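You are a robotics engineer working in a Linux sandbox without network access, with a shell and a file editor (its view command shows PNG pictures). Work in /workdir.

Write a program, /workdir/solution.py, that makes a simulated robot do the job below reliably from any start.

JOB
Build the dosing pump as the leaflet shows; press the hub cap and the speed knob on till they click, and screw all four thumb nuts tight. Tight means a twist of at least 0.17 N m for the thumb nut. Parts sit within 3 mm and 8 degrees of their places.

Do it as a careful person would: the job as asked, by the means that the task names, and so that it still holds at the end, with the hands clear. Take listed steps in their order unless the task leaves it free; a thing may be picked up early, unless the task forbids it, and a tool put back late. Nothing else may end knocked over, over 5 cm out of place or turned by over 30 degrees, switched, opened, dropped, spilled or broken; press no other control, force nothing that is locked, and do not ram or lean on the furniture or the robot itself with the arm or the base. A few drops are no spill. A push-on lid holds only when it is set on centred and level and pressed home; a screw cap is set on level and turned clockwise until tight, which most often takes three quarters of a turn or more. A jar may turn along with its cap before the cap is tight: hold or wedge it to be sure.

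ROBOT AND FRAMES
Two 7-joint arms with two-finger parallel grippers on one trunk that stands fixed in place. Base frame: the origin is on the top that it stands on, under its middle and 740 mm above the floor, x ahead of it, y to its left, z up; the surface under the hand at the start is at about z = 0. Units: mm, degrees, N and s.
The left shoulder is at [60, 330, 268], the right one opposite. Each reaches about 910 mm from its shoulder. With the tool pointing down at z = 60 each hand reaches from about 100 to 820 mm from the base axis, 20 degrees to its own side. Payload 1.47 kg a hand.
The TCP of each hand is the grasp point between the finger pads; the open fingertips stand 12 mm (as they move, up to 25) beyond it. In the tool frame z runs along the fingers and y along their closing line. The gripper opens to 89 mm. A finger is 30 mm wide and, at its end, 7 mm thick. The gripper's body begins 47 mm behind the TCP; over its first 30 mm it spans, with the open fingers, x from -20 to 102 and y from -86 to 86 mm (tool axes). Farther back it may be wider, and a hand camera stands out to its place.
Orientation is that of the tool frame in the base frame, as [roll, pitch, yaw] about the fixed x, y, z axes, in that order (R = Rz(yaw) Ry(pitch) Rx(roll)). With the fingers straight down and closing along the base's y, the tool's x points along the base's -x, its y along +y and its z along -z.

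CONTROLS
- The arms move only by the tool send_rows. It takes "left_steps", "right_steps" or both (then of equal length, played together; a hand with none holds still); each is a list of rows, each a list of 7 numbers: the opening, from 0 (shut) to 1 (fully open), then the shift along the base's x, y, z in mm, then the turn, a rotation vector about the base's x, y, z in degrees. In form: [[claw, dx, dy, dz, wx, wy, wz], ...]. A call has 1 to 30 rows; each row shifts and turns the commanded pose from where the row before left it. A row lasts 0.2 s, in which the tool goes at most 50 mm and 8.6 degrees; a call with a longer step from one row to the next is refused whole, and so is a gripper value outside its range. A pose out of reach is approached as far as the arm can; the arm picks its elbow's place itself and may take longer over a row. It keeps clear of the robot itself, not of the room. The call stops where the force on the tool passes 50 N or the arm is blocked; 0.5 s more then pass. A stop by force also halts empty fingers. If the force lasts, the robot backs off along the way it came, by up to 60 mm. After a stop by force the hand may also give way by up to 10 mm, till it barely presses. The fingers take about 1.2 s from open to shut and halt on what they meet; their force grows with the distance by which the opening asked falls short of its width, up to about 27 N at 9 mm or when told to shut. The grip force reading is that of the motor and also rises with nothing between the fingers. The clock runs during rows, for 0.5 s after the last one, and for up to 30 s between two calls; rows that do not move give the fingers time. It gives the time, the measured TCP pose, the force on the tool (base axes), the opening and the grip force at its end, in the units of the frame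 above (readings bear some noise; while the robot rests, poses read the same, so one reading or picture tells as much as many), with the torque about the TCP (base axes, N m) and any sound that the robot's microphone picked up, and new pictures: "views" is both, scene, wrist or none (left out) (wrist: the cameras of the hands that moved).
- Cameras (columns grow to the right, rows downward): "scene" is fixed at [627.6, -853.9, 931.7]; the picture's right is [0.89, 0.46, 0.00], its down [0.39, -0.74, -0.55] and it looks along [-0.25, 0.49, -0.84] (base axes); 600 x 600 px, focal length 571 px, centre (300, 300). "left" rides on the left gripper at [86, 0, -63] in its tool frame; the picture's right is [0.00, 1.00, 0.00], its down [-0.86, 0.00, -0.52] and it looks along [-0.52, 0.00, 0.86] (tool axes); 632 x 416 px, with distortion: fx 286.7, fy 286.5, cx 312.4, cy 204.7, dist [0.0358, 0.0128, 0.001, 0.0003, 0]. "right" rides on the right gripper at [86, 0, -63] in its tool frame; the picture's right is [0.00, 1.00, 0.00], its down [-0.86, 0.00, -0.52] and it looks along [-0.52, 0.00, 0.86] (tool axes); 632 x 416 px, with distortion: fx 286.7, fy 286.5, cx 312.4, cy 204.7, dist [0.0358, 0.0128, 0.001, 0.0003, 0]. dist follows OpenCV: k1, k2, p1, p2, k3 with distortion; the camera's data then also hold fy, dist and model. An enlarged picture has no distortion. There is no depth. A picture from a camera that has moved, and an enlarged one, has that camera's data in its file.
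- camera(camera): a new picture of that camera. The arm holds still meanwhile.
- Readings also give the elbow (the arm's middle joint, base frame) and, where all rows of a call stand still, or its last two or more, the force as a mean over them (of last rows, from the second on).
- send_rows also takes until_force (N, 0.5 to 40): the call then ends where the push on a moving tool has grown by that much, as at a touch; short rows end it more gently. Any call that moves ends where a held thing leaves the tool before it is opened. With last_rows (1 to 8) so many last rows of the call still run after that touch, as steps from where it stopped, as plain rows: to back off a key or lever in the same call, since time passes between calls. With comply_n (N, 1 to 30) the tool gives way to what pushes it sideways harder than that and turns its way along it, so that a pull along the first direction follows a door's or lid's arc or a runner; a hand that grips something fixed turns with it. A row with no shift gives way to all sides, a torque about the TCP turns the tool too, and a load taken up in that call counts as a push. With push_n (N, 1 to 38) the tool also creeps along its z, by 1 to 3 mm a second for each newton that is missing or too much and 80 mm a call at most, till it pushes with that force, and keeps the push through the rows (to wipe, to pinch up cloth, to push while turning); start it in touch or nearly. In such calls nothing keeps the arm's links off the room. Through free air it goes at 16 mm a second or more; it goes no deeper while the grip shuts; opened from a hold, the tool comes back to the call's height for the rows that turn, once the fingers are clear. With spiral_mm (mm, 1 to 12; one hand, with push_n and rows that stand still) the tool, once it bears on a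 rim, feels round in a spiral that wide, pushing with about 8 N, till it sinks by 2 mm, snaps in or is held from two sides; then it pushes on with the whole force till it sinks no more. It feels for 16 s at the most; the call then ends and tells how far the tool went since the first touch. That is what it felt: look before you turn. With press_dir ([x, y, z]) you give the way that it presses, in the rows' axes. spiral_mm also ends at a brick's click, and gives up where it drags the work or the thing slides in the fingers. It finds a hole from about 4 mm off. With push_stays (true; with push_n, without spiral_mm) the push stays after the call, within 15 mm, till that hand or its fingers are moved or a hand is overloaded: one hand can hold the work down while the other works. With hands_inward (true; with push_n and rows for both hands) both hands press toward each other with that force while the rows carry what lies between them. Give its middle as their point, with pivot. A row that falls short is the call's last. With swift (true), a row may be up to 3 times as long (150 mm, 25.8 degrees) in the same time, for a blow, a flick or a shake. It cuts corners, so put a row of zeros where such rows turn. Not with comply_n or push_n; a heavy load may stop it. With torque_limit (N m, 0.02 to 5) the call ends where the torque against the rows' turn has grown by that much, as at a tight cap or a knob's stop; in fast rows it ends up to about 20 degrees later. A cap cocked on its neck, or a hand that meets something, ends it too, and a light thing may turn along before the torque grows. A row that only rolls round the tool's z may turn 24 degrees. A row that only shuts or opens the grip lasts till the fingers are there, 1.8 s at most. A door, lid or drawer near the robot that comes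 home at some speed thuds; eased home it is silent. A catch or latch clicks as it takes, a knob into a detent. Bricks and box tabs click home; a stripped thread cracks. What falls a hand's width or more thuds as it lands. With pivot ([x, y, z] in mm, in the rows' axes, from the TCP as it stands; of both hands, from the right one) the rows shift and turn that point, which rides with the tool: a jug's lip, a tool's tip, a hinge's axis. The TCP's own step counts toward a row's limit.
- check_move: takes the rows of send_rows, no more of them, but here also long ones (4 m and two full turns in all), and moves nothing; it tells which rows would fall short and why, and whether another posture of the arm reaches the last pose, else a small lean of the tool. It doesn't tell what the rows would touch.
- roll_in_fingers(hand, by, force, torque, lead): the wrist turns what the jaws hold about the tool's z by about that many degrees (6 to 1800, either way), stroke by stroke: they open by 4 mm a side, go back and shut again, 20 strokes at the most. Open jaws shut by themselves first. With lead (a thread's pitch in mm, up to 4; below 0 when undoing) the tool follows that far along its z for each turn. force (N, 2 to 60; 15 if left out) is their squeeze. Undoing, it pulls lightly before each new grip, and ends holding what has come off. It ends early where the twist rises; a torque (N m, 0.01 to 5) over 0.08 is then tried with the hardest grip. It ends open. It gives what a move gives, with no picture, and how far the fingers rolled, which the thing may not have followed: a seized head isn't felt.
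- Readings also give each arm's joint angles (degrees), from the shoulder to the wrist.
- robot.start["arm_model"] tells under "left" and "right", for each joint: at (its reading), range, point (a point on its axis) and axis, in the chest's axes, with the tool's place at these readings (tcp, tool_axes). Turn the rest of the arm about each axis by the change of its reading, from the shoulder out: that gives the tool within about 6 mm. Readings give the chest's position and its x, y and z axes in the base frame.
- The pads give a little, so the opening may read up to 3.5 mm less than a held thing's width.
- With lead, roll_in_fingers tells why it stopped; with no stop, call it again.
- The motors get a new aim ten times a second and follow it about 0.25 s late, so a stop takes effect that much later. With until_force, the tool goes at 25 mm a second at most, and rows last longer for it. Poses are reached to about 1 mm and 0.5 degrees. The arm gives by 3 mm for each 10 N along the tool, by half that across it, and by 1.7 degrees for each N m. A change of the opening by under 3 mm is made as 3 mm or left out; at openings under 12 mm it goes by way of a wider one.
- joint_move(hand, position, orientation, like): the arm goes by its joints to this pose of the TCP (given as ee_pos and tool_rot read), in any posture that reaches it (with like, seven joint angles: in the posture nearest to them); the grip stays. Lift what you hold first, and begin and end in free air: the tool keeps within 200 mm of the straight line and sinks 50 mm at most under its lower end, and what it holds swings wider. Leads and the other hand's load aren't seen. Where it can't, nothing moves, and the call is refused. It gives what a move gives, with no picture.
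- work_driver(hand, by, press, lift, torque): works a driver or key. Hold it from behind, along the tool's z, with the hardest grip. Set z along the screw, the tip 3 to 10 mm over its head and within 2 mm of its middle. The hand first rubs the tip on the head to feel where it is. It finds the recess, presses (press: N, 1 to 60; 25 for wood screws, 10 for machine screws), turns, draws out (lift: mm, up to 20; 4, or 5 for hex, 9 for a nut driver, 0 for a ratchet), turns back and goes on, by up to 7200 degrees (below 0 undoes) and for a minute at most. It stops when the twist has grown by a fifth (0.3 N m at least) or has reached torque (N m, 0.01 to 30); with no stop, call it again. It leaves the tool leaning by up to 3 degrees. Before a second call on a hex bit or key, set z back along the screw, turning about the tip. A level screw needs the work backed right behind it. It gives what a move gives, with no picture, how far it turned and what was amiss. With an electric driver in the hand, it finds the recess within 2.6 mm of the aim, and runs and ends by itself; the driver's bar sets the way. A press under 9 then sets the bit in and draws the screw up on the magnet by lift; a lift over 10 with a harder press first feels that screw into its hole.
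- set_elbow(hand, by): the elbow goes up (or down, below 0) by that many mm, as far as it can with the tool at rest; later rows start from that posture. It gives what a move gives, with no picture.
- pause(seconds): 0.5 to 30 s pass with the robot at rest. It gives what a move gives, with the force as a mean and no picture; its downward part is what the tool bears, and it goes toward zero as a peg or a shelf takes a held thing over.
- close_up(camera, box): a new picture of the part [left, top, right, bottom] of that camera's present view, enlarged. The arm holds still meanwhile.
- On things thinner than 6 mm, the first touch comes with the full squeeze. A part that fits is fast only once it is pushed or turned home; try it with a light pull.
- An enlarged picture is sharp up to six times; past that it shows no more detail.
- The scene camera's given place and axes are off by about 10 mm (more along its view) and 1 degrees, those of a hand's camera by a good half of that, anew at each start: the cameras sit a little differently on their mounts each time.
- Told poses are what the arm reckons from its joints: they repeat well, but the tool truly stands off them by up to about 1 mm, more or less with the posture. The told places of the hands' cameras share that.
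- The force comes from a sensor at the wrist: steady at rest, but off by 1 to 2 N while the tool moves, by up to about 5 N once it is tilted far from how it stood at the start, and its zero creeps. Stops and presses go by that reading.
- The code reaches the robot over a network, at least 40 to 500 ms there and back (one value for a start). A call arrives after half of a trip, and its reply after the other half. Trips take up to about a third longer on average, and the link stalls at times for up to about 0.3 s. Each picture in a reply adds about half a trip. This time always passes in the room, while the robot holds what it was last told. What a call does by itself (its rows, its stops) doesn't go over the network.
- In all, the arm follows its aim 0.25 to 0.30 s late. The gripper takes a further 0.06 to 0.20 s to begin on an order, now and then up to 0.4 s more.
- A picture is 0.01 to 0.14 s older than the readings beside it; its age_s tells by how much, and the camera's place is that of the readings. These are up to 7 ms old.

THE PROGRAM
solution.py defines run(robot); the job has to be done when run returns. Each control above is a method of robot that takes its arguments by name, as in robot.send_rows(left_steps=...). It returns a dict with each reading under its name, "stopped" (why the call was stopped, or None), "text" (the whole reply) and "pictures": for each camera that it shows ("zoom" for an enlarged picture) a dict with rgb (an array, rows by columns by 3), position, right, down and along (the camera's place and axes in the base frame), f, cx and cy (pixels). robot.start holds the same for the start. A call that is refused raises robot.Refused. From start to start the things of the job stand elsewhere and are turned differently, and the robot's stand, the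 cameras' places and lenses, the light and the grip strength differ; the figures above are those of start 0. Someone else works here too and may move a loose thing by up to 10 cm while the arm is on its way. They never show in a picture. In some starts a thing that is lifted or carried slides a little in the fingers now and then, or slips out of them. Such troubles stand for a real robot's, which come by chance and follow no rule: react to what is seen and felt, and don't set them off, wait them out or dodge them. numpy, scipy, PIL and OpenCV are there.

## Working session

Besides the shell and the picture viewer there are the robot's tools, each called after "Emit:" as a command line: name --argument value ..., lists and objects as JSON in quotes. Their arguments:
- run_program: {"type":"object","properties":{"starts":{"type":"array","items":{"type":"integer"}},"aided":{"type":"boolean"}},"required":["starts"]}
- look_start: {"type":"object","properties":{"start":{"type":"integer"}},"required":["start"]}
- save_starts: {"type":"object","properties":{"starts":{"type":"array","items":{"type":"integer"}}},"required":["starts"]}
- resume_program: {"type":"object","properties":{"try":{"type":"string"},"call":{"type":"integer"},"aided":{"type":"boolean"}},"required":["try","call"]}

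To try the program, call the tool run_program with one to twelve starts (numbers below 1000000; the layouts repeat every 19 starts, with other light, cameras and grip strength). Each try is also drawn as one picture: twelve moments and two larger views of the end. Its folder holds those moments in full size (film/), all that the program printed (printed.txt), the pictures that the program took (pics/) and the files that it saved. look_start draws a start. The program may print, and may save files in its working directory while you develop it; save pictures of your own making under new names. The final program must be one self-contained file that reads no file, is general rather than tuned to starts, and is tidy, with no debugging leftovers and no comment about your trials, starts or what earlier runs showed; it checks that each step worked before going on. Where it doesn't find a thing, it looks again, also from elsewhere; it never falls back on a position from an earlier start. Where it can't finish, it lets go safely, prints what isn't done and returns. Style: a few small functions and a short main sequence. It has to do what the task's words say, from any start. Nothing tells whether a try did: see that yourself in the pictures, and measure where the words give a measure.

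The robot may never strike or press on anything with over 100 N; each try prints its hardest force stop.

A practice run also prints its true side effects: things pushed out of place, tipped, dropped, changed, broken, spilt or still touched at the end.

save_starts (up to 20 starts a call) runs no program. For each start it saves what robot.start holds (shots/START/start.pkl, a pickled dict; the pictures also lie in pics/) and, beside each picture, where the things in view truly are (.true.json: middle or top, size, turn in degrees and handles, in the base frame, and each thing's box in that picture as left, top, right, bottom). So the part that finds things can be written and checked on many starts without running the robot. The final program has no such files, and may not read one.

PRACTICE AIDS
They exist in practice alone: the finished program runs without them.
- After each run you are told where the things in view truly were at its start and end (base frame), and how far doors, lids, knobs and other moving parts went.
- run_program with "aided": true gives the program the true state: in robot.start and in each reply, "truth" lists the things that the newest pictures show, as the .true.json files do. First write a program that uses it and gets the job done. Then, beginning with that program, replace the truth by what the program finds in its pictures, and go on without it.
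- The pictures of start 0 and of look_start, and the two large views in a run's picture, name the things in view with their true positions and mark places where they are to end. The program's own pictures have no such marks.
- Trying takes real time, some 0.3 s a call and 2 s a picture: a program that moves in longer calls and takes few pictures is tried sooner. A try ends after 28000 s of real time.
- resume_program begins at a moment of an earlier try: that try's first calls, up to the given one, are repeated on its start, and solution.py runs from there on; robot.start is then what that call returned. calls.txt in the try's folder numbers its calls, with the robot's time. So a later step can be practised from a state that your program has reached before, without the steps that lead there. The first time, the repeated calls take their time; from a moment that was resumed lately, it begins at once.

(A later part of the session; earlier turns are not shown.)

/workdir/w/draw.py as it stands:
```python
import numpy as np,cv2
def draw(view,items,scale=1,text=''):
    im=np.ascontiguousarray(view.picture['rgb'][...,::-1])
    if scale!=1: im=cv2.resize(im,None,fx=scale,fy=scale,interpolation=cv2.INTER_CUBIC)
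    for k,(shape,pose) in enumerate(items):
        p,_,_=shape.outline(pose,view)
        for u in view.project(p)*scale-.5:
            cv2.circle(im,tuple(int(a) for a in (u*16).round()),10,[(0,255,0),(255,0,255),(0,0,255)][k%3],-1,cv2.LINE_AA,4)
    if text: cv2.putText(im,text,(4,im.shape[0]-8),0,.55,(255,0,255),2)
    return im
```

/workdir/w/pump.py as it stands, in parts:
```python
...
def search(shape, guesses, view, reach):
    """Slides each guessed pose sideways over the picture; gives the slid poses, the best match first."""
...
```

```bash
cd /workdir && cat src/c_models.py src/d_survey.py src/f_kinds.py; cat w/full.py w/mk.py w/lg.sh
```

```text
# ---------------------------------------------------------------- the pump; a part's origin is at its foot

DECK, SHAFT_TOP, STUD_TOP, DIAL_TOP = 62, 112, 138, 76  # heights on the motor, whose origin is under the shaft
DIAL_X, SLOT_X, BOARD = 94, 17.85, 12
PITCH, TIGHT = 1, .24  # of a thumb nut: mm a turn, and N m with a margin over the 0.17 asked for
STUDS = [(40, 40), (-40, 40), (-40, -40), (40, -40)]
PIN_PLACES = [tuple(polar(21, angle)[:2]) for angle in (90, 210, 330)]


def stud(x=0, y=0):
    return lathe((3, 120), (3, STUD_TOP - 1), (2, STUD_TOP), x=x, y=y)


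def disc(height, bore, through):
    top, foot = ([triangle(4.6, 7.05, z)] + [circle(bore, z, x, y) for x, y in PIN_PLACES] for z in (height, 0))
    return Shape([lathe((28.9, 0), (28.9, height))], top, foot if through else foot[:1])


def plate(height):
    return np.vstack([rounded_square(49.9, 6, z) for z in (0, height)])


def stud_holes(z):
    return [circle(3.65, z, x, y) for x, y in STUDS]


def slot_rim(x):
    half = [(4.85, -50), (4.85, -46.1), (7.85, -46.1), (7.85, -39.6), (4.85, -39.6), (4.85, -31)]
    return np.array([(x + dx, y, 56) for dx, y in half + [(-dx, y) for dx, y in half[::-1]]])


def barb(*profile):
    return apply(frame((0, 0, 12.2), 90 * X), lathe(*profile))


TICKS = [apply(at(DIAL_X, 0, DECK, angle), rectangle((17.85, 22.15), (-.5, .5), 0)) for angle in range(-30, 211, 30)]
MARKS = [rectangle((x - 8.1, x + 8.1), (-58.6, -51.4), DECK) for x in (-18, 18)]
DIAL_SHAFT = lathe((3, DECK), (3, DIAL_TOP - 1), (2, DIAL_TOP), x=DIAL_X)
DRIVE_SHAFT = np.vstack([triangle(4, 6.7, DECK), triangle(4, 6.7, SHAFT_TOP - .4), triangle(3.65, 6.5, SHAFT_TOP)])
MOTOR = Shape([box((-63.5, 123.5), (-61, 61), (0, DECK)), DRIVE_SHAFT, DIAL_SHAFT]
              + [lathe((3, DECK), (3, STUD_TOP), x=x, y=y) for x, y in STUDS], TICKS + MARKS, spacing=2)
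LANDMARKS = Shape([stud(x, y) for x, y in STUDS] + [DIAL_SHAFT], TICKS + MARKS)
DIAL = Shape([DIAL_SHAFT], TICKS)
SHAFT = Shape([DRIVE_SHAFT])
STUD = Shape([stud()])
WASHER = Shape([lathe((14.45, 0), (15.05, .6), (15.05, 3.4), (14.45, 4))], [circle(7.75, 4)], [circle(7.75, 0)])
DRIVE, KEEPER = disc(9, 4.45, False), disc(7, 4.75, True)
PIN = Shape([lathe((2.8, 0), (4, 1.2), (4, 34.8), (2.8, 36))])
ROLLER = Shape([lathe((8.4, 0), (9, .6), (9, 19.4), (8.4, 20))], [circle(5, 20)], [circle(5, 0)])
CAP = Shape([lathe((10.5, 0), (11, .5), (11, 12), (10, 13))], [], [circle(7.3, 0)])
HOUSING = Shape([plate(56)], [circle(33.5, 56), slot_rim(-SLOT_X), slot_rim(SLOT_X)] + stud_holes(56),
                [circle(33.5, 0)] + stud_holes(0), spacing=2)
FITTING = Shape([box((-8.8, 8.8), (-5.6, 5.6), (.3, 28.9)), box((-4, 4), (5.6, 11.7), (0, 29)),
                 box((-6.8, 6.8), (11.7, 16.4), (.3, 28.9)), barb((3.3, 5.6), (3.3, 10.8)),
                 barb((4.3, 10.8), (3.3, 15.7)), barb((4.3, 15.7), (2.9, 21.8))])
COVER = Shape([plate(5), lathe((11, 5), (11, 18.8), (9.7, 20))], stud_holes(5), spacing=2)
NUT = Shape([lathe((12.5, 5.5), (12.5, 15.25), (11.9, 16)), lathe((6, 0), (6, 5.5))], [circle(4, 16)], [circle(4, 0)])
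KNOB = Shape([lathe((14, 0), (14, 16.5), (12.5, 18))], [], [circle(3.6, 0)])
TRAY = Shape([box((-115, 115), (-105, 105), (0, BOARD))], spacing=4)
MAT = Shape([box((-90, 90), (-120, 120), (0, BOARD))], spacing=4)
LEAFLET = Shape([np.vstack([rectangle((-212, 212), (0, 160), 0), rectangle((-212, 212), (150, 160), 260)])], spacing=8)


# ---------------------------------------------------------------- the robot and its room

BASE = np.array([60., -330., 0.])  # the right arm's foot
TABLE = at(yaw=-45)  # x runs along the table's front edge, y toward the wall
TRUNK = Shape([lathe((52, 0), (52, 95)), box((-120, 73), (-30, 30), (90, 112)), lathe((25, 100), (25, 700))], spacing=6)
ARM_FOOT = Shape([lathe((65, 0), (65, 12)), lathe((48, 12), (48, 170)), box((-100, 0), (-30, 30), (0, 80))], spacing=6)
WALL = Shape([box((0, 1100), (520, 540), (0, 700))], spacing=20)


def on_table(points):
    along, back, _ = np.moveaxis(apply(inv(TABLE), points), -1, 0)
    return (abs(along - 520) < 540) & (abs(back - 95) < 335) & (norm((points - BASE)[..., :2], axis=-1) < 860)


def finger_reach(width):
    """How far the fingertips stand beyond the TCP at this opening."""
    return np.sqrt(55 ** 2 - (width / 2 - 9) ** 2) - 29.9


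@lru_cache
def fingers(width):
    """The fingers and their links in the tool's frame, a little oversize."""
    tip, inner = finger_reach(width) + 1.5, width / 2 - .7
    one = [np.vstack([rectangle((-17, 17), (inner, inner + thick), tip - back) for back, thick in ((0, 9), (46, 20))]),
           np.vstack([rectangle((-20, 20), (inner, inner + thick), tip - back) for back, thick in ((38, 40), (90, 60))])]
    return Shape(one + [solid * (1, -1, 1) for solid in one], spacing=8)


# ---------------------------------------------------------------- finding things in the overview pictures

OVERVIEW_MIDDLE, OVERVIEW_HALF = np.array([350., -335., 0.]), 620


def raised_points(views):
    """Features above the table that two views share, once each is redrawn on a plane that leans like the leaflet."""
    sift, features, points = cv2.SIFT_create(1200, contrastThreshold=.025), [], []
    grid = apply(TABLE @ frame((430, 310, 90), 60 * X), level_grid(0 * Z, 400, 1.2)[125:-165])
    for view in views:
        grey = cv2.cvtColor(view.sample(grid, 1.2), cv2.COLOR_RGB2GRAY).astype(np.uint8)
        keys, looks = sift.detectAndCompute(grey, view.free(grid))
        if keys:
            columns, rows = np.round([key.pt for key in keys]).astype(int).T
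            features.append((view.eye, unit(grid[rows, columns] - view.eye), unit(looks)))
    for (eye, rays, looks), (other_eye, other_rays, other_looks) in itertools.combinations(features, 2):
        baseline, likeness = other_eye - eye, looks @ other_looks.T
        partners = other_rays[likeness.argmax(1)]
        normals = np.cross(rays, partners)
        depths = (np.cross(baseline, partners) * normals).sum(1) / ((normals ** 2).sum(1) + 1e-9)
        meeting = (abs((unit(np.cross(rays, baseline)) * partners).sum(1)) < .025) & (depths > 120)
        points += [point for point in (eye + rays * depths[:, None])[meeting & (likeness.max(1) > .88)] if 15 < point[2] < 265]
    points = np.reshape(points, (-1, 3))
    return points[np.unique((points / (20, 20, 200)).round(), axis=0, return_index=True)[1]]


def find_leaflet(views):
    """The leaflet's pose: the leaning plane that holds the most raised features."""
    points, planes = raised_points(views), []
    for yaw in range(-90, 1):
        along, back, up = apply(at(yaw=-yaw), points).T
        feet = back - up * np.tan(np.radians(30))
        planes += [(along[abs(feet - foot) < 5], yaw, foot) for foot in feet]
    along, yaw, foot = max(planes, key=lambda plane: len(plane[0]), default=((), 0, 0))
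    if len(along) < 10:
        raise Trouble('the leaflet was not found')
    guesses = [at(yaw=yaw) @ at(np.median(along) + shift, foot) for shift in range(-140, 141, 10)]
    return max((refine(LEAFLET, guess, views, [6, 3, 0, 0, 0, 1], 5) for guess in guesses),
               key=lambda fit: fit.share * fit.length).pose


def mosaic(views, known, z, step, measure):
    """A measure of the colours in all views, laid onto the level z, without what the known things cover."""
    grid = level_grid(OVERVIEW_MIDDLE + z * Z, OVERVIEW_HALF, step)
    total, weights = 0, 1e-4
    for view in views:
        weight = (view.free(grid, known) * unit(view.eye - grid)[..., 2] ** 12)[..., None]
        total, weights = total + weight * np.atleast_3d(measure(view.sample(grid, step))), weights + weight
    return (total / weights * on_table(grid)[..., None]).astype(np.float32), grid


def find_large(shape, z, foot, views, known, period=360):
    """The likeliest pose of a large thing, by the edges of its face at the height z over its foot."""
    step = shape.radius / 40
    edges, _ = mosaic(views, known, foot + z, step, edge_field)
    face = shape.sharp & (abs(shape.points[:, 2] - z) < .1)
    matches = []
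    for yaw in np.arange(0, period, 3):
        pose = at(yaw=yaw) @ frame(-shape.middle * (1, 1, 0))
        spans = apply(at(yaw=yaw), shape.spans[face])
        score, shift = correlate(edges, apply(pose, shape.points[face])[:, :2] / step, spans, norm(spans, axis=1), 40)
        matches.append((score, nudged(pose, OVERVIEW_MIDDLE + shift * step + foot * Z)))
    return refine(shape, max(matches, key=lambda match: match[0])[1], views, [4, 4, 0, 0, 0, 3], 4).pose


def peaks(score, grid, least, count):
    """The grid's points with the highest scores, at least 22 mm apart."""
    spots = []
    while score.max() > least and len(spots) < count:
        spots.append(grid.reshape(-1, 3)[score.argmax()])
        score = score * (norm(grid - spots[-1], axis=2) > 22)
    return spots


def painted(colours, paint):
    """1 where white-balanced colours have this paint: a range of hues, or None for something small and dark."""
    hue, saturation, value = cv2.split(cv2.cvtColor(colours.astype(np.float32), cv2.COLOR_RGB2HSV))
    if paint is None:
        surround = cv2.morphologyEx(value, cv2.MORPH_CLOSE, np.ones((31, 31)))
        return ((value < .5 * surround) & (saturation < .35)).astype(np.float32)
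    return ((abs(wrap(hue - np.mean(paint))) < np.ptp(paint) / 2) & (saturation > .33) & (value > 25)).astype(np.float32)


def painted_spots(views, known, z, paint, balance):
    share, grid = mosaic(views, known, z, 2, lambda colours: painted(colours * balance, paint))
    return peaks(cv2.GaussianBlur(share, (0, 0), 3), grid, .15, 12)


def outlined_spots(views, known, z):
    """Places with closed outlines that belong to nothing known, the clearest first."""
    edges, grid = mosaic(views, known, z, 1.3, edge_field)
    edges *= np.maximum(1 - .3 / (norm(edges, axis=2, keepdims=True) + 1e-6), 0)
    all_edges, straight = (cv2.GaussianBlur(part, (0, 0), 6) for part in (norm(edges, axis=2), edges))
    return peaks(all_edges - norm(straight, axis=2), grid, .005, 20)


# ---------------------------------------------------------------- the kinds of parts and how they are gripped

ROUND, THIRDS = range(0, 360, 15), range(0, 360, 120)


@dataclass
class Grip:
    pose: np.ndarray  # of the tool, in the part's frame
    width: float
    cost: float = 0
    tipping: float = 0  # how far the hand tilts on before it sets the part down again
    hold: np.ndarray = None  # the part's pose in the tool's frame, if the fingers turn it as they close


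def grips(width, tips, yaws=(0,), offsets=((0, 0),), cost=0):
    """Grips from above with the fingertips at these heights; those listed first are preferred."""
    return [Grip(at(yaw=yaw) @ tool_pose((x, y, tip + finger_reach(width)), 0), width, cost + .4 * i + .3 * j)
            for i, tip in enumerate(tips) for j, (x, y) in enumerate(offsets) for yaw in yaws]


@dataclass(eq=False)
class Kind:
    name: str
    shape: Shape
    grips: list
    turns: tuple = ROUND  # the turns about its axis that leave it looking the same
    paint: tuple = ()  # its range of hues; None for black
    count: int = 1
    two_way: bool = False  # either end may be up
    face: float = 0  # on a large part, the height of the face by which it is found
    stand: float = 0  # the height of its foot where it is laid out
    tray_places: tuple = ()

    @property
    def round(self):
        return self.turns in (ROUND, THIRDS)

    def attitudes(self):
        """The ways in which it can rest on a table."""
        period = 360 // len(self.turns)
        yaws = [0] if self.turns is ROUND else range(0, period, 6)
        tips = [0] if self.two_way or self.face else [0, 180]
        poses = [at(yaw=yaw) @ frame(turn=tip * X) for tip in tips for yaw in yaws]
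        if np.ptp(self.shape.corners[:, 2]) > 10 and not self.face:
            sides = [90 * X] if self.turns is ROUND else [-90 * X, 90 * Y, -90 * Y]
            poses += [at(yaw=yaw) @ frame(turn=side) for side in sides for yaw in range(0, 180 if self.two_way else 360, 10)]
        return poses


@dataclass(eq=False)
class Thing:
    shape: Shape
    pose: np.ndarray
    kind: Kind = None

    @property
    def middle(self):
        return apply(self.pose, self.shape.middle)


BESIDE = ((0, 0), (5, 0), (-5, 0))
DISC_YAWS = range(0, 120, 15)
FITTING_GRIPS = [Grip(tool_pose((0, -10, tip + finger_reach(17.6)), yaw), 17.6, cost)
                 for tip, cost in ((9, 0), (15, .5)) for yaw in (90, 270)]
WALL_GRIPS = [Grip(at(yaw=yaw) @ tool_pose((0, 40, 44 + finger_reach(20)), turn), 20)
              for yaw in (0, 90, 270) for turn in (0, 180)]
YELLOW = (30, 75)

THRUST_WASHER = Kind('thrust washer', WASHER, grips(30, (-.8, .5)), two_way=True, stand=20, tray_places=[(70, 55)])
DRIVE_DISC = Kind('drive disc', DRIVE, grips(58, (0, 1.5), DISC_YAWS), THIRDS, None, stand=20, tray_places=[(-75, 55)])
ROLLER_PIN = Kind('roller pin', PIN, grips(8, (20,), offsets=BESIDE), count=3, two_way=True,
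                  stand=4, tray_places=[(-75, -15), (-25, -15), (25, -15)])
YELLOW_ROLLER = Kind('roller', ROLLER, grips(18, (6, 13.5), offsets=BESIDE), paint=YELLOW, count=3, two_way=True)
KEEPER_DISC = Kind('keeper disc', KEEPER, grips(58, (1.2,), DISC_YAWS), THIRDS, (8, 34), stand=20, tray_places=[(0, 55)])
HUB_CAP = Kind('hub cap', CAP, grips(22, (4,), offsets=BESIDE), paint=(85, 170))
TRACK_HOUSING = Kind('track housing', HOUSING, WALL_GRIPS, (0,), face=56)
INLET = Kind('inlet fitting', FITTING, FITTING_GRIPS, (0,), (185, 235))
OUTLET = Kind('outlet fitting', FITTING, FITTING_GRIPS, (0,), (-20, 12))
PUMP_COVER = Kind('cover', COVER, grips(22, (7,), range(0, 90, 15)), (0, 90, 180, 270), face=5, stand=20)
THUMB_NUT = Kind('thumb nut', NUT, grips(25, (5,), offsets=BESIDE), paint=YELLOW, count=4)
SPEED_KNOB = Kind('speed knob', KNOB, grips(28, (4, 9), offsets=BESIDE), paint=None)
KINDS = [TRACK_HOUSING, PUMP_COVER, KEEPER_DISC, DRIVE_DISC, THRUST_WASHER, ROLLER_PIN,
         HUB_CAP, THUMB_NUT, YELLOW_ROLLER, INLET, OUTLET, SPEED_KNOB]
import sys
quick='quick' in sys.argv; measure='measure' in sys.argv
open('/workdir/solution.py','w').write(f'''import sys; sys.path.insert(0,'/workdir/w')
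from dev import *
def run(robot):
    robot=setup(robot); S.limit=3500; S.maxshort=1500
    if {quick}:
        for st in P.STEPS:
            if st.fasten is P.screw: st.fasten=None
    m=P.mount; t=P.take_stock
    def mount(b,st):
        i=P.STEPS.index(st); log('=== STEP',i,st.kind.name); m(b,st); checkpoint(b,i+1); S.done=i
    def stock(b): S.b=b; t(b); checkpoint(b,'stock')
    P.mount=mount; P.take_stock=stock; S.done=-1
    def main():
        P.run(robot)
        if {measure} and S.done==18:
            b=S.b; h=b.hand
            for st in P.STEPS[14:18]:
                h.feel(P.hover(b,b.pump[st],6,25),5,6); h.grip(0); out=[]; y0=P.heading(h.pose[:,0])
                for k in range(14):
                    r=robot.send_rows(right_steps=[[0,0,0,0,0,0,-1.2]]); h.read(r); tq=r['right_wrist_torque'][2]
                    out.append((round(P.wrap(y0-P.heading(h.pose[:,0])),1),tq))
                    if abs(tq-0)>.21: break
                log('TWIST',out); h.aim=h.pose; h.grip(31); h.lift(60)
            h.unwind()
    guarded(main)
''')
import sys
src,first,last=sys.argv[1:4]
open('/workdir/solution.py','w').write(f'''import sys; sys.path.insert(0,'/workdir/w')
from dev import *
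def run(robot):
    robot=setup(robot)
    def main():
        b,S.calls,S.n=load('/workdir/runs/{src}/cp_{first if first!="0" else "stock"}.pkl'); b.hand.aim=getattr(b.hand,'aim',b.hand.pose); b.hand.read(robot.start)
        for i,st in list(enumerate(P.STEPS))[{first}:{last}]:
            log('=== STEP',i,st.kind.name); P.mount(b,st); checkpoint(b,i+1)
    guarded(main)
''')
import subprocess; print(subprocess.run(f'grep "CHECKPOINT {first if first!="0" else "stock"} " /workdir/runs/{src}/log.txt',shell=True,capture_output=True,text=True).stdout)
#!/bin/bash
# usage: lg.sh run from-pattern to-pattern
awk "/$2/{f=1} f{print} f&&/$3/{if(n++>=${4:-0})exit}" runs/$1/log.txt | sed "s/np.float64//g; s/{'hand': 'right', 'position'.*}//; s/send_rows //; s/'until_force'/uf/; s/ T \[[^]]*\]//; s/no clear posture.*//; s/ \+[0-9]*r\]/]/" | cut -c1-${W:-190}
```

```bash
cd /workdir && cat w/dev.py | head -120; W=200 w/lg.sh 035_start123 "=== STEP 16" "STEP 17" | head -60
```

```text
"""Development wrapper: logs, annotated pictures, checkpoints."""
import sys,os,time,pickle,traceback,importlib
sys.path.insert(0,'/workdir/w')
import numpy as np,cv2
import pump as P
from draw import draw
np.set_printoptions(suppress=True,precision=2,linewidth=220)
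NAMES={id(v):k for k,v in vars(P).items() if isinstance(v,(P.Shape,P.Kind))}
GLOB={k:v for k,v in vars(P).items() if isinstance(v,(P.Shape,P.Kind))}
for i,st in enumerate(getattr(P,'STEPS',[])):
    GLOB[f'step{i}']=st; NAMES[id(st)]=f'step{i}'
    if id(st.guide) not in NAMES: GLOB[f'guide{i}']=st.guide; NAMES[id(st.guide)]=f'guide{i}'
for w in range(0,91): GLOB[f'fingers{w}']=None
class S: mute=False; limit=2500; shorts=0; maxshort=700; calls=0; t0=time.time(); robot=None; n=0; depth=0; truth=None; simt=0; fing={}
def log(*a): print(f'[{S.calls:4d} {S.simt:5.0f}s {time.time()-S.t0:4.0f}r]',*a,file=S.out,flush=True)
def ps(p):
    return f'({p[0,3]:.1f},{p[1,3]:.1f},{p[2,3]:.1f} y{P.heading(p[:,0]):.1f} l{P.lean(p):.1f})'
def ts(p):
    r,h,roll=P.wrist(p); tilt=np.degrees(np.arctan2(p[2,0],-p[2,2]))
    return f'({p[0,3]:.1f},{p[1,3]:.1f},{p[2,3]:.1f} roll{roll:.0f} tilt{tilt:.1f} wr{r:.0f})'
class Spy:
    def __init__(s,r): s._r=r; s.start=r.start; s.Refused=r.Refused
    def __getattr__(s,n):
        f=getattr(s._r,n)
        def g(**k):
            S.calls+=1
            if S.calls>S.limit or S.shorts>S.maxshort: raise KeyboardInterrupt('budget')
            try: r=f(**k)
            except Exception as e: log('REFUSED',n,e); raise
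            S.simt=r.get('time',S.simt)
            pass
            if r.get('truth'): S.truth=r['truth']
            S.joints=r.get('right_joint angles',getattr(S,'joints',0))
            opts={a:b for a,b in k.items() if not a.endswith('_steps')}
            if n=='check_move':
                if 'short' in r['text']: S.shorts+=1; log('  check:',r['text'][r['text'].find('(row'):][:170].replace('\n',' '))
            elif n not in('camera','close_up'):
                known=('time','left_','right_','chest')
                extra=' | '.join(l for l in r['text'].split('\n') if l.strip() and not l.strip().startswith(known) and 'joints allow' not in l).replace('right hand out of reach, approached as far as the arm can','OOR')
                rows=k.get('right_steps',[])
                if opts or r['stopped'] or extra not in getattr(S,'plain',()) or S.verbose:
                    extra=extra.replace('(right hand): the force on the tool changed by as much as was asked; the commanded pose now lies on the row\'s line, as far along as the tool got','TOUCH')
                    log(f'  {n} n={len(rows)}',opts,np.array(r['right_ee_pos']),'w',r['right_width'],'F',np.array(r['right_ft_force']),'T',np.array(r['right_wrist_torque']),*(['J',np.array(r['right_joint angles']).round()] if S.verbose or n!='send_rows' else []),extra[:700])
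                if not opts and not r['stopped'] and not hasattr(S,'plain'): S.plain=(extra,'')
            return r
        return g
def wrap(owner,name,after=None,before=None):
    f=getattr(owner,name,None)
    if f is None: return
    def g(*a,**k):
        if before: before(*a,**k)
        S.depth+=name in('refine','locate')
        try: r=f(*a,**k)
        finally: S.depth-=name in('refine','locate')
        if after: after(r,*a,**k)
        return r
    setattr(owner,name,g)
def save_fit(shape,start,fit,view):
    S.n+=1; nm=NAMES.get(id(shape),'?')
    d=P.apply(fit.pose,shape.middle)-P.apply(start,shape.middle)
    log(f'  fit#{S.n} {nm} {ps(fit.pose)} d={d} t={P.turn_between(start,fit.pose)} share={fit.share:.2f} spread={fit.spread:.2f} len={fit.length:.0f}')
    if S.pics:
        cv2.imwrite(f'fit{S.n:03d}.jpg',draw(view,[(shape,fit.pose)],1,f'{S.n} {nm} {fit.share:.2f}'))
def on_refine(fit,shape,pose,views,*a,**k):
    if S.depth==0 and len(views)<4 and not S.mute: save_fit(shape,pose,fit,views[-1])
    if S.mute and (S.last is None or fit.merit>S.last[2].merit): S.last=(shape,pose,fit,views[-1])
def on_locate(fit,shape,guesses,view,*a,**k):
    if S.depth==0: save_fit(shape,guesses[0],fit,view)
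class Pk(pickle.Pickler):
    def persistent_id(s,o):
        if isinstance(o,Spy): return 'robot'
        if id(o) in NAMES: return NAMES[id(o)]
        if id(o) in S.fing: return S.fing[id(o)]
class Un(pickle.Unpickler):
    def persistent_load(s,i): return S.robot if i=='robot' else P.fingers(int(i[7:])) if i.startswith('fingers') else GLOB[i]
def dump(o,f):
    P.View.__getstate__=lambda v:{**v.__dict__,'blurred':{}}
    Pk(open(f,'wb')).dump(o)
def load(f): return Un(open(f,'rb')).load()
def checkpoint(bench,name):
    views=bench.views
    if name!='stock': bench.views=[]
    dump((bench,S.calls,S.n),f'cp_{name}.pkl'); bench.views=views; log('CHECKPOINT',name,'call',S.calls)
def setup(robot,verbose=False,pics=True,keep=True):
    S.out=open('log.txt','w'); S.real=sys.stdout; sys.stdout=S.out; S.robot=Spy(robot); S.verbose=verbose; S.pics=pics; S.t0=time.time()
    wrap(P,'refine',on_refine); wrap(P,'locate',on_locate)
    wrap(P,'fingers',lambda r,w:S.fing.__setitem__(id(r),f'fingers{w}'))
    def on_look(v,*a,**k):
        if keep: dump((v,a[0].pose,a[0].width),f'view{S.calls:04d}.pkl')
    wrap(P.Hand,'look',on_look)
    wrap(P.Bench,'travel',lambda r,b,g:log('  travel ->',ts(b.hand.pose),np.round(S.joints)))
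    wrap(P,'examine',lambda r,b,k,s:log('examine',k.name,s,'->',r and (r.kind.name,r.middle,ps(r.pose))))
    wrap(P,'calibrate',lambda r,b:log('calibrated',b.hand.mount[:3,3],P.turn_between(np.eye(4),b.hand.mount),'motor',ps(b.pump[None].pose),'centre',P.apply(b.pump[None].pose,(30,0,69))))
    wrap(P,'find_large',lambda r,sh,*a,**k:log('large',NAMES[id(sh)],ps(r)))
    wrap(P,'direct_plan',lambda r,b,t,s:log('direct',t.kind.name,ps(t.pose),r and ('pick',ts(t.pose@P.at(yaw=r[1])@r[0].pose),'turn',r[2])))
    wrap(P,'righting_plan',lambda r,b,t:log('righting',t.kind.name,ps(t.pose),r and ('pick',ts(t.pose@r.pose),'w',round(r.width,1),'tipping',round(r.tipping),'cost',round(r.cost,1))))
    wrap(P,'take',lambda r,b,t,g:log('taken w',b.hand.width,'hold',b.hold[:3,3],'nominal',P.inv(g.pose)[:3,3]))
    wrap(P,'see_hold',lambda r,b:(setattr(S,'mute',False),S.last and save_fit(*S.last)),lambda b:(setattr(S,'mute',True),setattr(S,'last',None)))
    wrap(P,'see_hold',lambda r,b:log('hold',b.hold[:3,3],'axis',b.hold[:3,2]*57.3,'w',b.hand.width))
    wrap(P,'aim',lambda r,b,s,t:(log('aim',ts(r)),setattr(S,'goal',r)))
    wrap(P.Hand,'feel',lambda r,h,g,*a,**k:log('  feel left',round(r,1),'off goal',(h.pose-getattr(S,'goal',g))[:3,3] if P.norm((h.pose-getattr(S,'goal',g))[:2,3])<10 else (h.pose-g)[:3,3],P.turn_between(g,h.pose)))
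    wrap(P,'note',lambda r,b,k,p:log('noted',k.name,ps(r.pose)))
    wrap(P,'find_leaflet',lambda r,*a:log('leaflet',ps(r)))
    return S.robot
def guarded(f):
    try: f()
    except BaseException: traceback.print_exc(file=S.out); log('CRASH'); print('CRASH',traceback.format_exc()[-400:],file=S.real)
    log('END'); sys.stdout=S.real; print(''.join(l for l in open('log.txt') if l.startswith(('Trying','Stopped','The pump','Looking')) or 'leant' in l)[-1200:])
[ 571  1156s] === STEP 16 thumb nut
[ 573  1156s] direct thumb nut (440.4,-238.0,-0.9 y0.3 l0.0) ('pick', '(440.4,-238.0,29.1 roll182 tilt-0.0 wr391)', 'turn', 135)
[ 577  1163s]   set_elbow n=0 {'hand': 'right', 'by': 100} [ 440.1 -238.    88.3] w 31.7 F [ 0.8 -0.3  0. ] J [-12.  -1.  26. 144.   1.  37.  -3.] OOR: row 1
[ 577  1163s]   travel -> (440.1,-238.0,88.3 roll182 tilt-0.1 wr392) [-12.  -1.  26. 144.   1.  37.  -3.]
[ 578  1163s]   fit#194 NUT (440.3,-238.2,-0.9 y-164.7 l0.0) d=[-0.19 -0.19  0.  ] t=[ 0.    0.   -0.04] share=0.74 spread=0.73 len=209
[ 580  1166s]   n=7 {uf: 6} [ 439.7 -238.2   28.6] w 31.7 F [ 0.8 -0.3 -0.1] 
[ 580  1166s]   feel left 0.7 off goal [-0.55 -0.04 -0.49] [-0.22  0.04 -0.07]
[ 582  1170s] taken w 24.5 hold [ 0.57  0.   29.4 ] nominal [ 0.    0.   29.99]
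[ 584  1173s]   travel -> (192.8,-395.2,210.3 roll185 tilt0.1 wr147) [-30. -76.   2. 168.   2.  89.  -8.]
[ 585  1173s]   fit#195 LANDMARKS (245.9,-415.9,-1.0 y23.4 l0.0) d=[-0.15 -0.03 -0.  ] t=[ 0.    0.   -0.01] share=0.57 spread=0.48 len=44
[ 586  1173s]   fit#196 guide16 (246.0,-415.9,-1.0 y23.4 l0.0) d=[0.1  0.05 0.  ] t=[ 0.  0. -0.] share=0.67 spread=0.57 len=44
[ 587  1173s]   fit#197 NUT (193.1,-395.2,181.7 y158.3 l0.2) d=[-0.29  0.22  0.79] t=[-0.17  0.01 -0.02] share=0.78 spread=0.76 len=139
[ 587  1173s] hold [ 0.22 -0.07 28.6 ] axis [ -0.05  -0.16 -57.3 ] w 24.5
[ 587  1173s] aim (193.2,-395.1,150.6 roll185 tilt-0.1 wr149)
[ 589  1178s]   n=9 {uf: 6} [ 192.9 -395.3  161.4] w 24.5 F [ 0.7  0.3 -0.1] 
[ 589  1178s]   feel left 0.5 off goal [-0.31 -0.22 10.77] [-0.15 -0.06  0.01]
[ 590  1179s]   n=4 {uf: 6} [ 192.9 -394.8  156.9] w 24.5 F [0.7 0.3 0.6] stopped in row 4 TOUCH
[ 590  1179s]   feel left 3.0 off goal [-0.31  0.28  6.27] [ 0.11 -0.03  0.01]
[ 593  1182s]   fit#198 NUT (193.7,-395.2,128.7 y158.4 l0.2) d=[ 0.34 -0.2   0.35] t=[ 0.21 -0.02  0.04] share=0.60 spread=0.58 len=211
[ 597  1185s]   travel -> (193.7,-394.9,189.9 roll192 tilt0.0 wr149) [-27. -77.   0. 171.   1.  86. -12.]
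[ 598  1185s]   fit#199 LANDMARKS (241.3,-420.6,-1.0 y23.4 l0.0) d=[-4.67 -4.67  0.  ] t=[0. 0. 0.] share=0.00 spread=0.00 len=0
[ 600  1188s]   travel -> (271.2,-405.5,358.9 roll180 tilt-0.1 wr225) [-28. -49.   5. 134.   4.  95.  -5.]
[ 601  1188s]   fit#200 LANDMARKS (246.7,-416.3,-1.3 y23.2 l0.0) d=[-1.22 13.36 -0.28] t=[ 0.   0.  29.8] share=0.46 spread=0.46 len=434
Trying again, since the pump is not where it was.
[ 605  1194s]   joint_move n=0  [ 456.1 -471.   340.4] w 30.2 F [ 1.  -0.3 -0.1] J [-22. -11.   2. 110.   0.  81.  -0.] 
[ 609  1198s]   travel -> (194.8,-394.9,188.6 roll190 tilt0.0 wr149) [-20. -77.  -4. 172.  -4.  86.  -6.]
[ 610  1198s]   fit#201 LANDMARKS (241.6,-421.4,-1.3 y23.2 l0.0) d=[-5.14 -5.14  0.  ] t=[0. 0. 0.] share=0.00 spread=0.00 len=0
[ 612  1202s]   travel -> (271.5,-405.5,358.3 roll180 tilt-0.2 wr226) [-21. -49.   0. 134.   0.  95.  -1.]
[ 613  1202s]   fit#202 LANDMARKS (247.1,-416.1,-1.5 y23.2 l0.0) d=[-1.6  14.01 -0.21] t=[ 0.    0.   30.07] share=0.47 spread=0.47 len=435
Trying again, since the pump is not where it was.
[ 617  1209s]   joint_move n=0  [ 455.6 -470.9  339.5] w 30.2 F [1.1 0.3 0.1] J [-20. -11.   0. 111.   0.  81.  -0.] 
[ 621  1213s]   travel -> (195.1,-395.6,189.4 roll191 tilt0.0 wr150) [-21. -77.  -4. 171.  -4.  86.  -7.]
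[ 622  1213s]   fit#203 LANDMARKS (242.0,-421.3,-1.5 y23.2 l0.0) d=[-5.12 -5.12  0.  ] t=[0. 0. 0.] share=0.00 spread=0.00 len=0
[ 624  1217s]   travel -> (271.8,-405.8,358.7 roll180 tilt0.2 wr224) [-20. -49.   0. 134.   0.  94.  -0.]
[ 625  1217s]   fit#204 LANDMARKS (246.4,-415.2,-1.6 y23.8 l0.0) d=[-2.78 15.03 -0.15] t=[ 0.    0.   30.55] share=0.46 spread=0.46 len=434
Trying again, since the pump is not where it was.
[ 629  1223s]   joint_move n=0  [ 455.5 -472.1  339.6] w 31.0 F [0.7 0.1 0.3] J [-20. -11.  -0. 111.   0.  81.   0.] 
[ 631  1225s]   travel -> (605.3,-550.0,286.4 roll180 tilt24.9 wr462) [-20.   4.  -2. 112.  -0.  40.   0.]
[ 634  1227s]   travel -> (645.7,-381.0,286.5 roll180 tilt24.9 wr462) [-11.   4.   6. 112.  -2.  39.   1.]
[ 637  1230s]   travel -> (415.4,-459.4,336.3 roll180 tilt25.3 wr250) [-18. -40.  -1. 142.  -1.  52.   1.]
[ 640  1233s]   travel -> (394.8,-270.3,341.1 roll179 tilt20.3 wr236) [ -1. -45.   8. 142.   8.  63.  -7.]
[ 643  1236s]   travel -> (286.2,-104.2,311.0 roll180 tilt19.9 wr218) [ 21. -52.  17. 148.  19.  63. -17.]
[ 647  1239s]   set_elbow n=0 {'hand': 'right', 'by': 100} [176.4 -10.8 290.9] w 31.0 F [0.8 1.1 0.1] J [ 51. -46.  15. 149.  16.  56. -13.] OOR: row 1
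[ 647  1239s]   travel -> (176.4,-10.8,290.9 roll180 tilt19.7 wr239) [ 51. -46.  15. 149.  16.  56. -13.]
[ 650  1242s]   travel -> (72.2,-150.6,301.8 roll151 tilt10.5 wr130) [ 57. -77.  15. 154.  16.  92.  -1.]
[ 653  1251s]   travel -> (482.6,-605.3,121.8 roll180 tilt-0.3 wr506) [-11.  15. -23. 118.   8.  49.  -6.]
[ 654  1251s]   fit#205 NUT (479.2,-603.6,-0.9 y-0.0 l0.0) d=[-2.78  1.35  0.  ] t=[ 0.    0.   -0.03] share=0.61 spread=0.60 len=211
[ 654  1251s]   fit#206 ROLLER (474.1,-614.5,8.1 y159.2 l90.0) d=[-4.36 -0.16 -1.  ] t=[ 21.29 115.93 115.93] share=0.29 spread=0.26 len=147
[ 654  1251s]   fit#207 ROLLER (471.6,-608.2,7.1 y122.6 l64.4) d=[-2.6   1.26  0.8 ] t=[  1.36  -8.05 -30.17] share=0.32 spread=0.29 len=159
[ 654  1251s]   fit#208 NUT (479.2,-603.6,-0.9 y-0.1 l0.0) d=[-0.  0.  0.] t=[ 0.    0.   -0.07] share=0.62 spread=0.60 len=211
[ 654  1251s]   fit#209 ROLLER (471.9,-608.3,7.0 y123.4 l62.4) d=[ 0.14 -0.11  0.19] t=[ 0.82 -1.87  0.6 ] share=0.33 spread=0.30 len=161
[ 654  1251s] noted thumb nut (479.2,-603.6,-0.9 y-0.1 l0.0)
[ 654  1251s] examine thumb nut [ 482.   -605.     -0.93] -> ('thumb nut', array([ 479.22, -603.65,    7.1 ]), '(479.2,-603.6,-0.9 y-0.1 l0.0)')
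[ 656  1261s]   travel -> (377.9,-124.3,125.1 roll180 tilt-0.0 wr379) [ 24.  -8.   9. 144.   2.  44.  -1.]
[ 657  1261s]   fit#210 KNOB (375.4,-124.5,-0.9 y-0.2 l0.0) d=[-2.63  0.52  0.  ] t=[ 0.   0.  -0.2] share=0.69 spread=0.68 len=210
[ 657  1261s]   fit#211 KNOB (375.4,-124.5,-0.9 y-0.4 l0.0) d=[0. 0. 0.] t=[ 0.    0.   -0.17] share=0.69 spread=0.68 len=210
[ 657  1261s] noted speed knob (375.4,-124.5,-0.9 y-0.4 l0.0)
[ 657  1261s] examine speed knob [ 378.   -125.     -0.93] -> ('speed knob', array([ 375.37, -124.48,    8.1 ]), '(375.4,-124.5,-0.9 y-0.4 l0.0)')
[ 661  1266s]   travel -> (193.8,-394.8,188.9 roll192 tilt0.2 wr148) [-11. -79. -12. 171. -11.  87.   2.]
[ 662  1266s]   fit#212 LANDMARKS (241.3,-420.3,-1.6 y23.8 l0.0) d=[-5.15 -5.15  0.  ] t=[0. 0. 0.] share=0.00 spread=0.00 len=0
```

```bash
cd /workdir && grep -h -o "stopped in row.*" runs/03[1-7]*/log.txt | sed 's/row [0-9]*//; s/[0-9.]\+/N/g' | cut -c1-220 | sort | uniq -c | sort -rn | head -20; echo; python3 - <<'E'
import re,glob,numpy as np
v=[]
for f in glob.glob('/workdir/runs/03[1-5]*/log.txt'):
    on=False
    for l in open(f):
        if '=== STEP' in l: on=True; st=l.split('STEP')[1].strip()
        m=re.search(r'LANDMARKS.*d=\[(.*?)\].*share=(\S+) spread=(\S+) len=(\d+)',l)
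        if on and m: v.append((float(m[3]),float(m[2]),int(m[4]),m[1],st,f.split('/')[3]))
v.sort()
print(len(v)); 
for x in v[:40]: print(x)
print(np.percentile([x[0] for x in v],[5,10,25,50,75]))
E
```

```text
    462 stopped in  TOUCH
      6 stopped in  (right hand): the held thing left the tool; the commanded pose is now the measured one
      4 stopped in  (right hand): the held thing left the tool; the commanded pose is now the measured oneN
      1 stopped in  (right hand): it sank and bears again, or is held from two sides; the commanded pose is now the measured one

366
(0.0, 0.0, 0, '-4.67 -4.67  0.  ', '16 thumb nut', '035_start123')
(0.0, 0.0, 0, '-5.12 -5.12  0.  ', '16 thumb nut', '035_start123')
(0.0, 0.0, 0, '-5.14 -5.14  0.  ', '16 thumb nut', '035_start123')
(0.0, 0.0, 0, '-5.14 -5.14  0.  ', '16 thumb nut', '035_start123')
(0.0, 0.0, 0, '-5.15 -5.15  0.  ', '16 thumb nut', '035_start123')
(0.0, 0.0, 0, '-5.15 -5.15  0.  ', '16 thumb nut', '035_start123')
(0.0, 0.54, 7, '-2.61  4.59  0.  ', '16 thumb nut', '035_start121')
(0.01, 0.6, 7, '-2.03  2.78  0.  ', '16 thumb nut', '035_start121')
(0.02, 0.53, 12, '-0.19  0.52  0.  ', '16 thumb nut', '035_start121')
(0.23, 0.39, 24, ' 1.63 -1.79 -0.02', '16 thumb nut', '035_start121')
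(0.27, 0.41, 24, ' 1.88 -2.8  -0.04', '16 thumb nut', '035_start121')
(0.27, 0.48, 18, '-0.15  0.02 -0.07', '16 thumb nut', '035_start121')
(0.44, 0.44, 434, '-1.78 13.17 -0.16', '16 thumb nut', '035_start123')
(0.46, 0.46, 434, '-1.22 13.36 -0.28', '16 thumb nut', '035_start123')
(0.46, 0.46, 434, '-1.94 13.75 -0.1 ', '16 thumb nut', '035_start123')
(0.46, 0.46, 434, '-2.78 15.03 -0.15', '16 thumb nut', '035_start123')
(0.46, 0.46, 434, '-2.92 14.26 -0.15', '16 thumb nut', '035_start123')
(0.47, 0.47, 435, '-1.6  14.01 -0.21', '16 thumb nut', '035_start123')
(0.48, 0.57, 44, '-0.15 -0.03 -0.  ', '16 thumb nut', '035_start123')
(0.5, 0.53, 74, '-0.07  0.14 -0.09', '13 cover', '032_start107')
(0.5, 0.59, 30, ' 0.77 -0.05  0.01', '13 cover', '032_start98')
(0.53, 0.56, 76, ' 0.08  0.05 -0.01', '13 cover', '032_start107')
(0.55, 0.55, 273, '-0.13  0.04 -0.16', '12 outlet fitting', '032_start105')
(0.55, 0.56, 269, '-0.07 -0.08 -0.21', '12 outlet fitting', '032_start105')
(0.55, 0.66, 33, '0.04 0.   0.  ', '13 cover', '032_start103')
(0.56, 0.57, 243, '-0.12 -0.07 -0.07', '10 track housing', '032_start105')
(0.56, 0.57, 243, '-0.13  0.06  0.  ', '10 track housing', '032_start105')
(0.56, 0.57, 248, '-1.09 -0.71  0.02', '14 thumb nut', '035_start121')
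(0.57, 0.57, 245, ' 0.4   0.69 -0.2 ', '14 thumb nut', '035_start121')
(0.57, 0.58, 186, '-0.23 -0.17 -0.02', '17 thumb nut', '032_start105')
(0.57, 0.58, 348, '0.02 0.13 0.19', '9 hub cap', '032_start105')
(0.58, 0.59, 107, '0.34 0.46 0.17', '10 track housing', '035_start121')
(0.58, 0.59, 112, ' 0.13  0.08 -0.08', '15 thumb nut', '035_start121')
(0.58, 0.59, 168, ' 0.14 -0.11  0.11', '13 cover', '032_start105')
(0.58, 0.59, 255, ' 0.25 -0.26 -0.08', '7 roller', '032_start105')
(0.58, 0.59, 340, '0.07 0.01 0.15', '4 roller pin', '032_start105')
(0.58, 0.59, 388, ' 0.27 -0.21 -0.12', '9 hub cap', '032_start105')
(0.58, 0.61, 64, '-0.47 -0.02  0.03', '18 speed knob', '032_start105')
(0.58, 0.69, 30, ' 0.07 -0.01  0.  ', '13 cover', '032_start98')
(0.59, 0.6, 203, '-0.09 -0.27  0.  ', '15 thumb nut', '032_start105')
[0.485 0.58  0.67  0.73  0.77 ]
```

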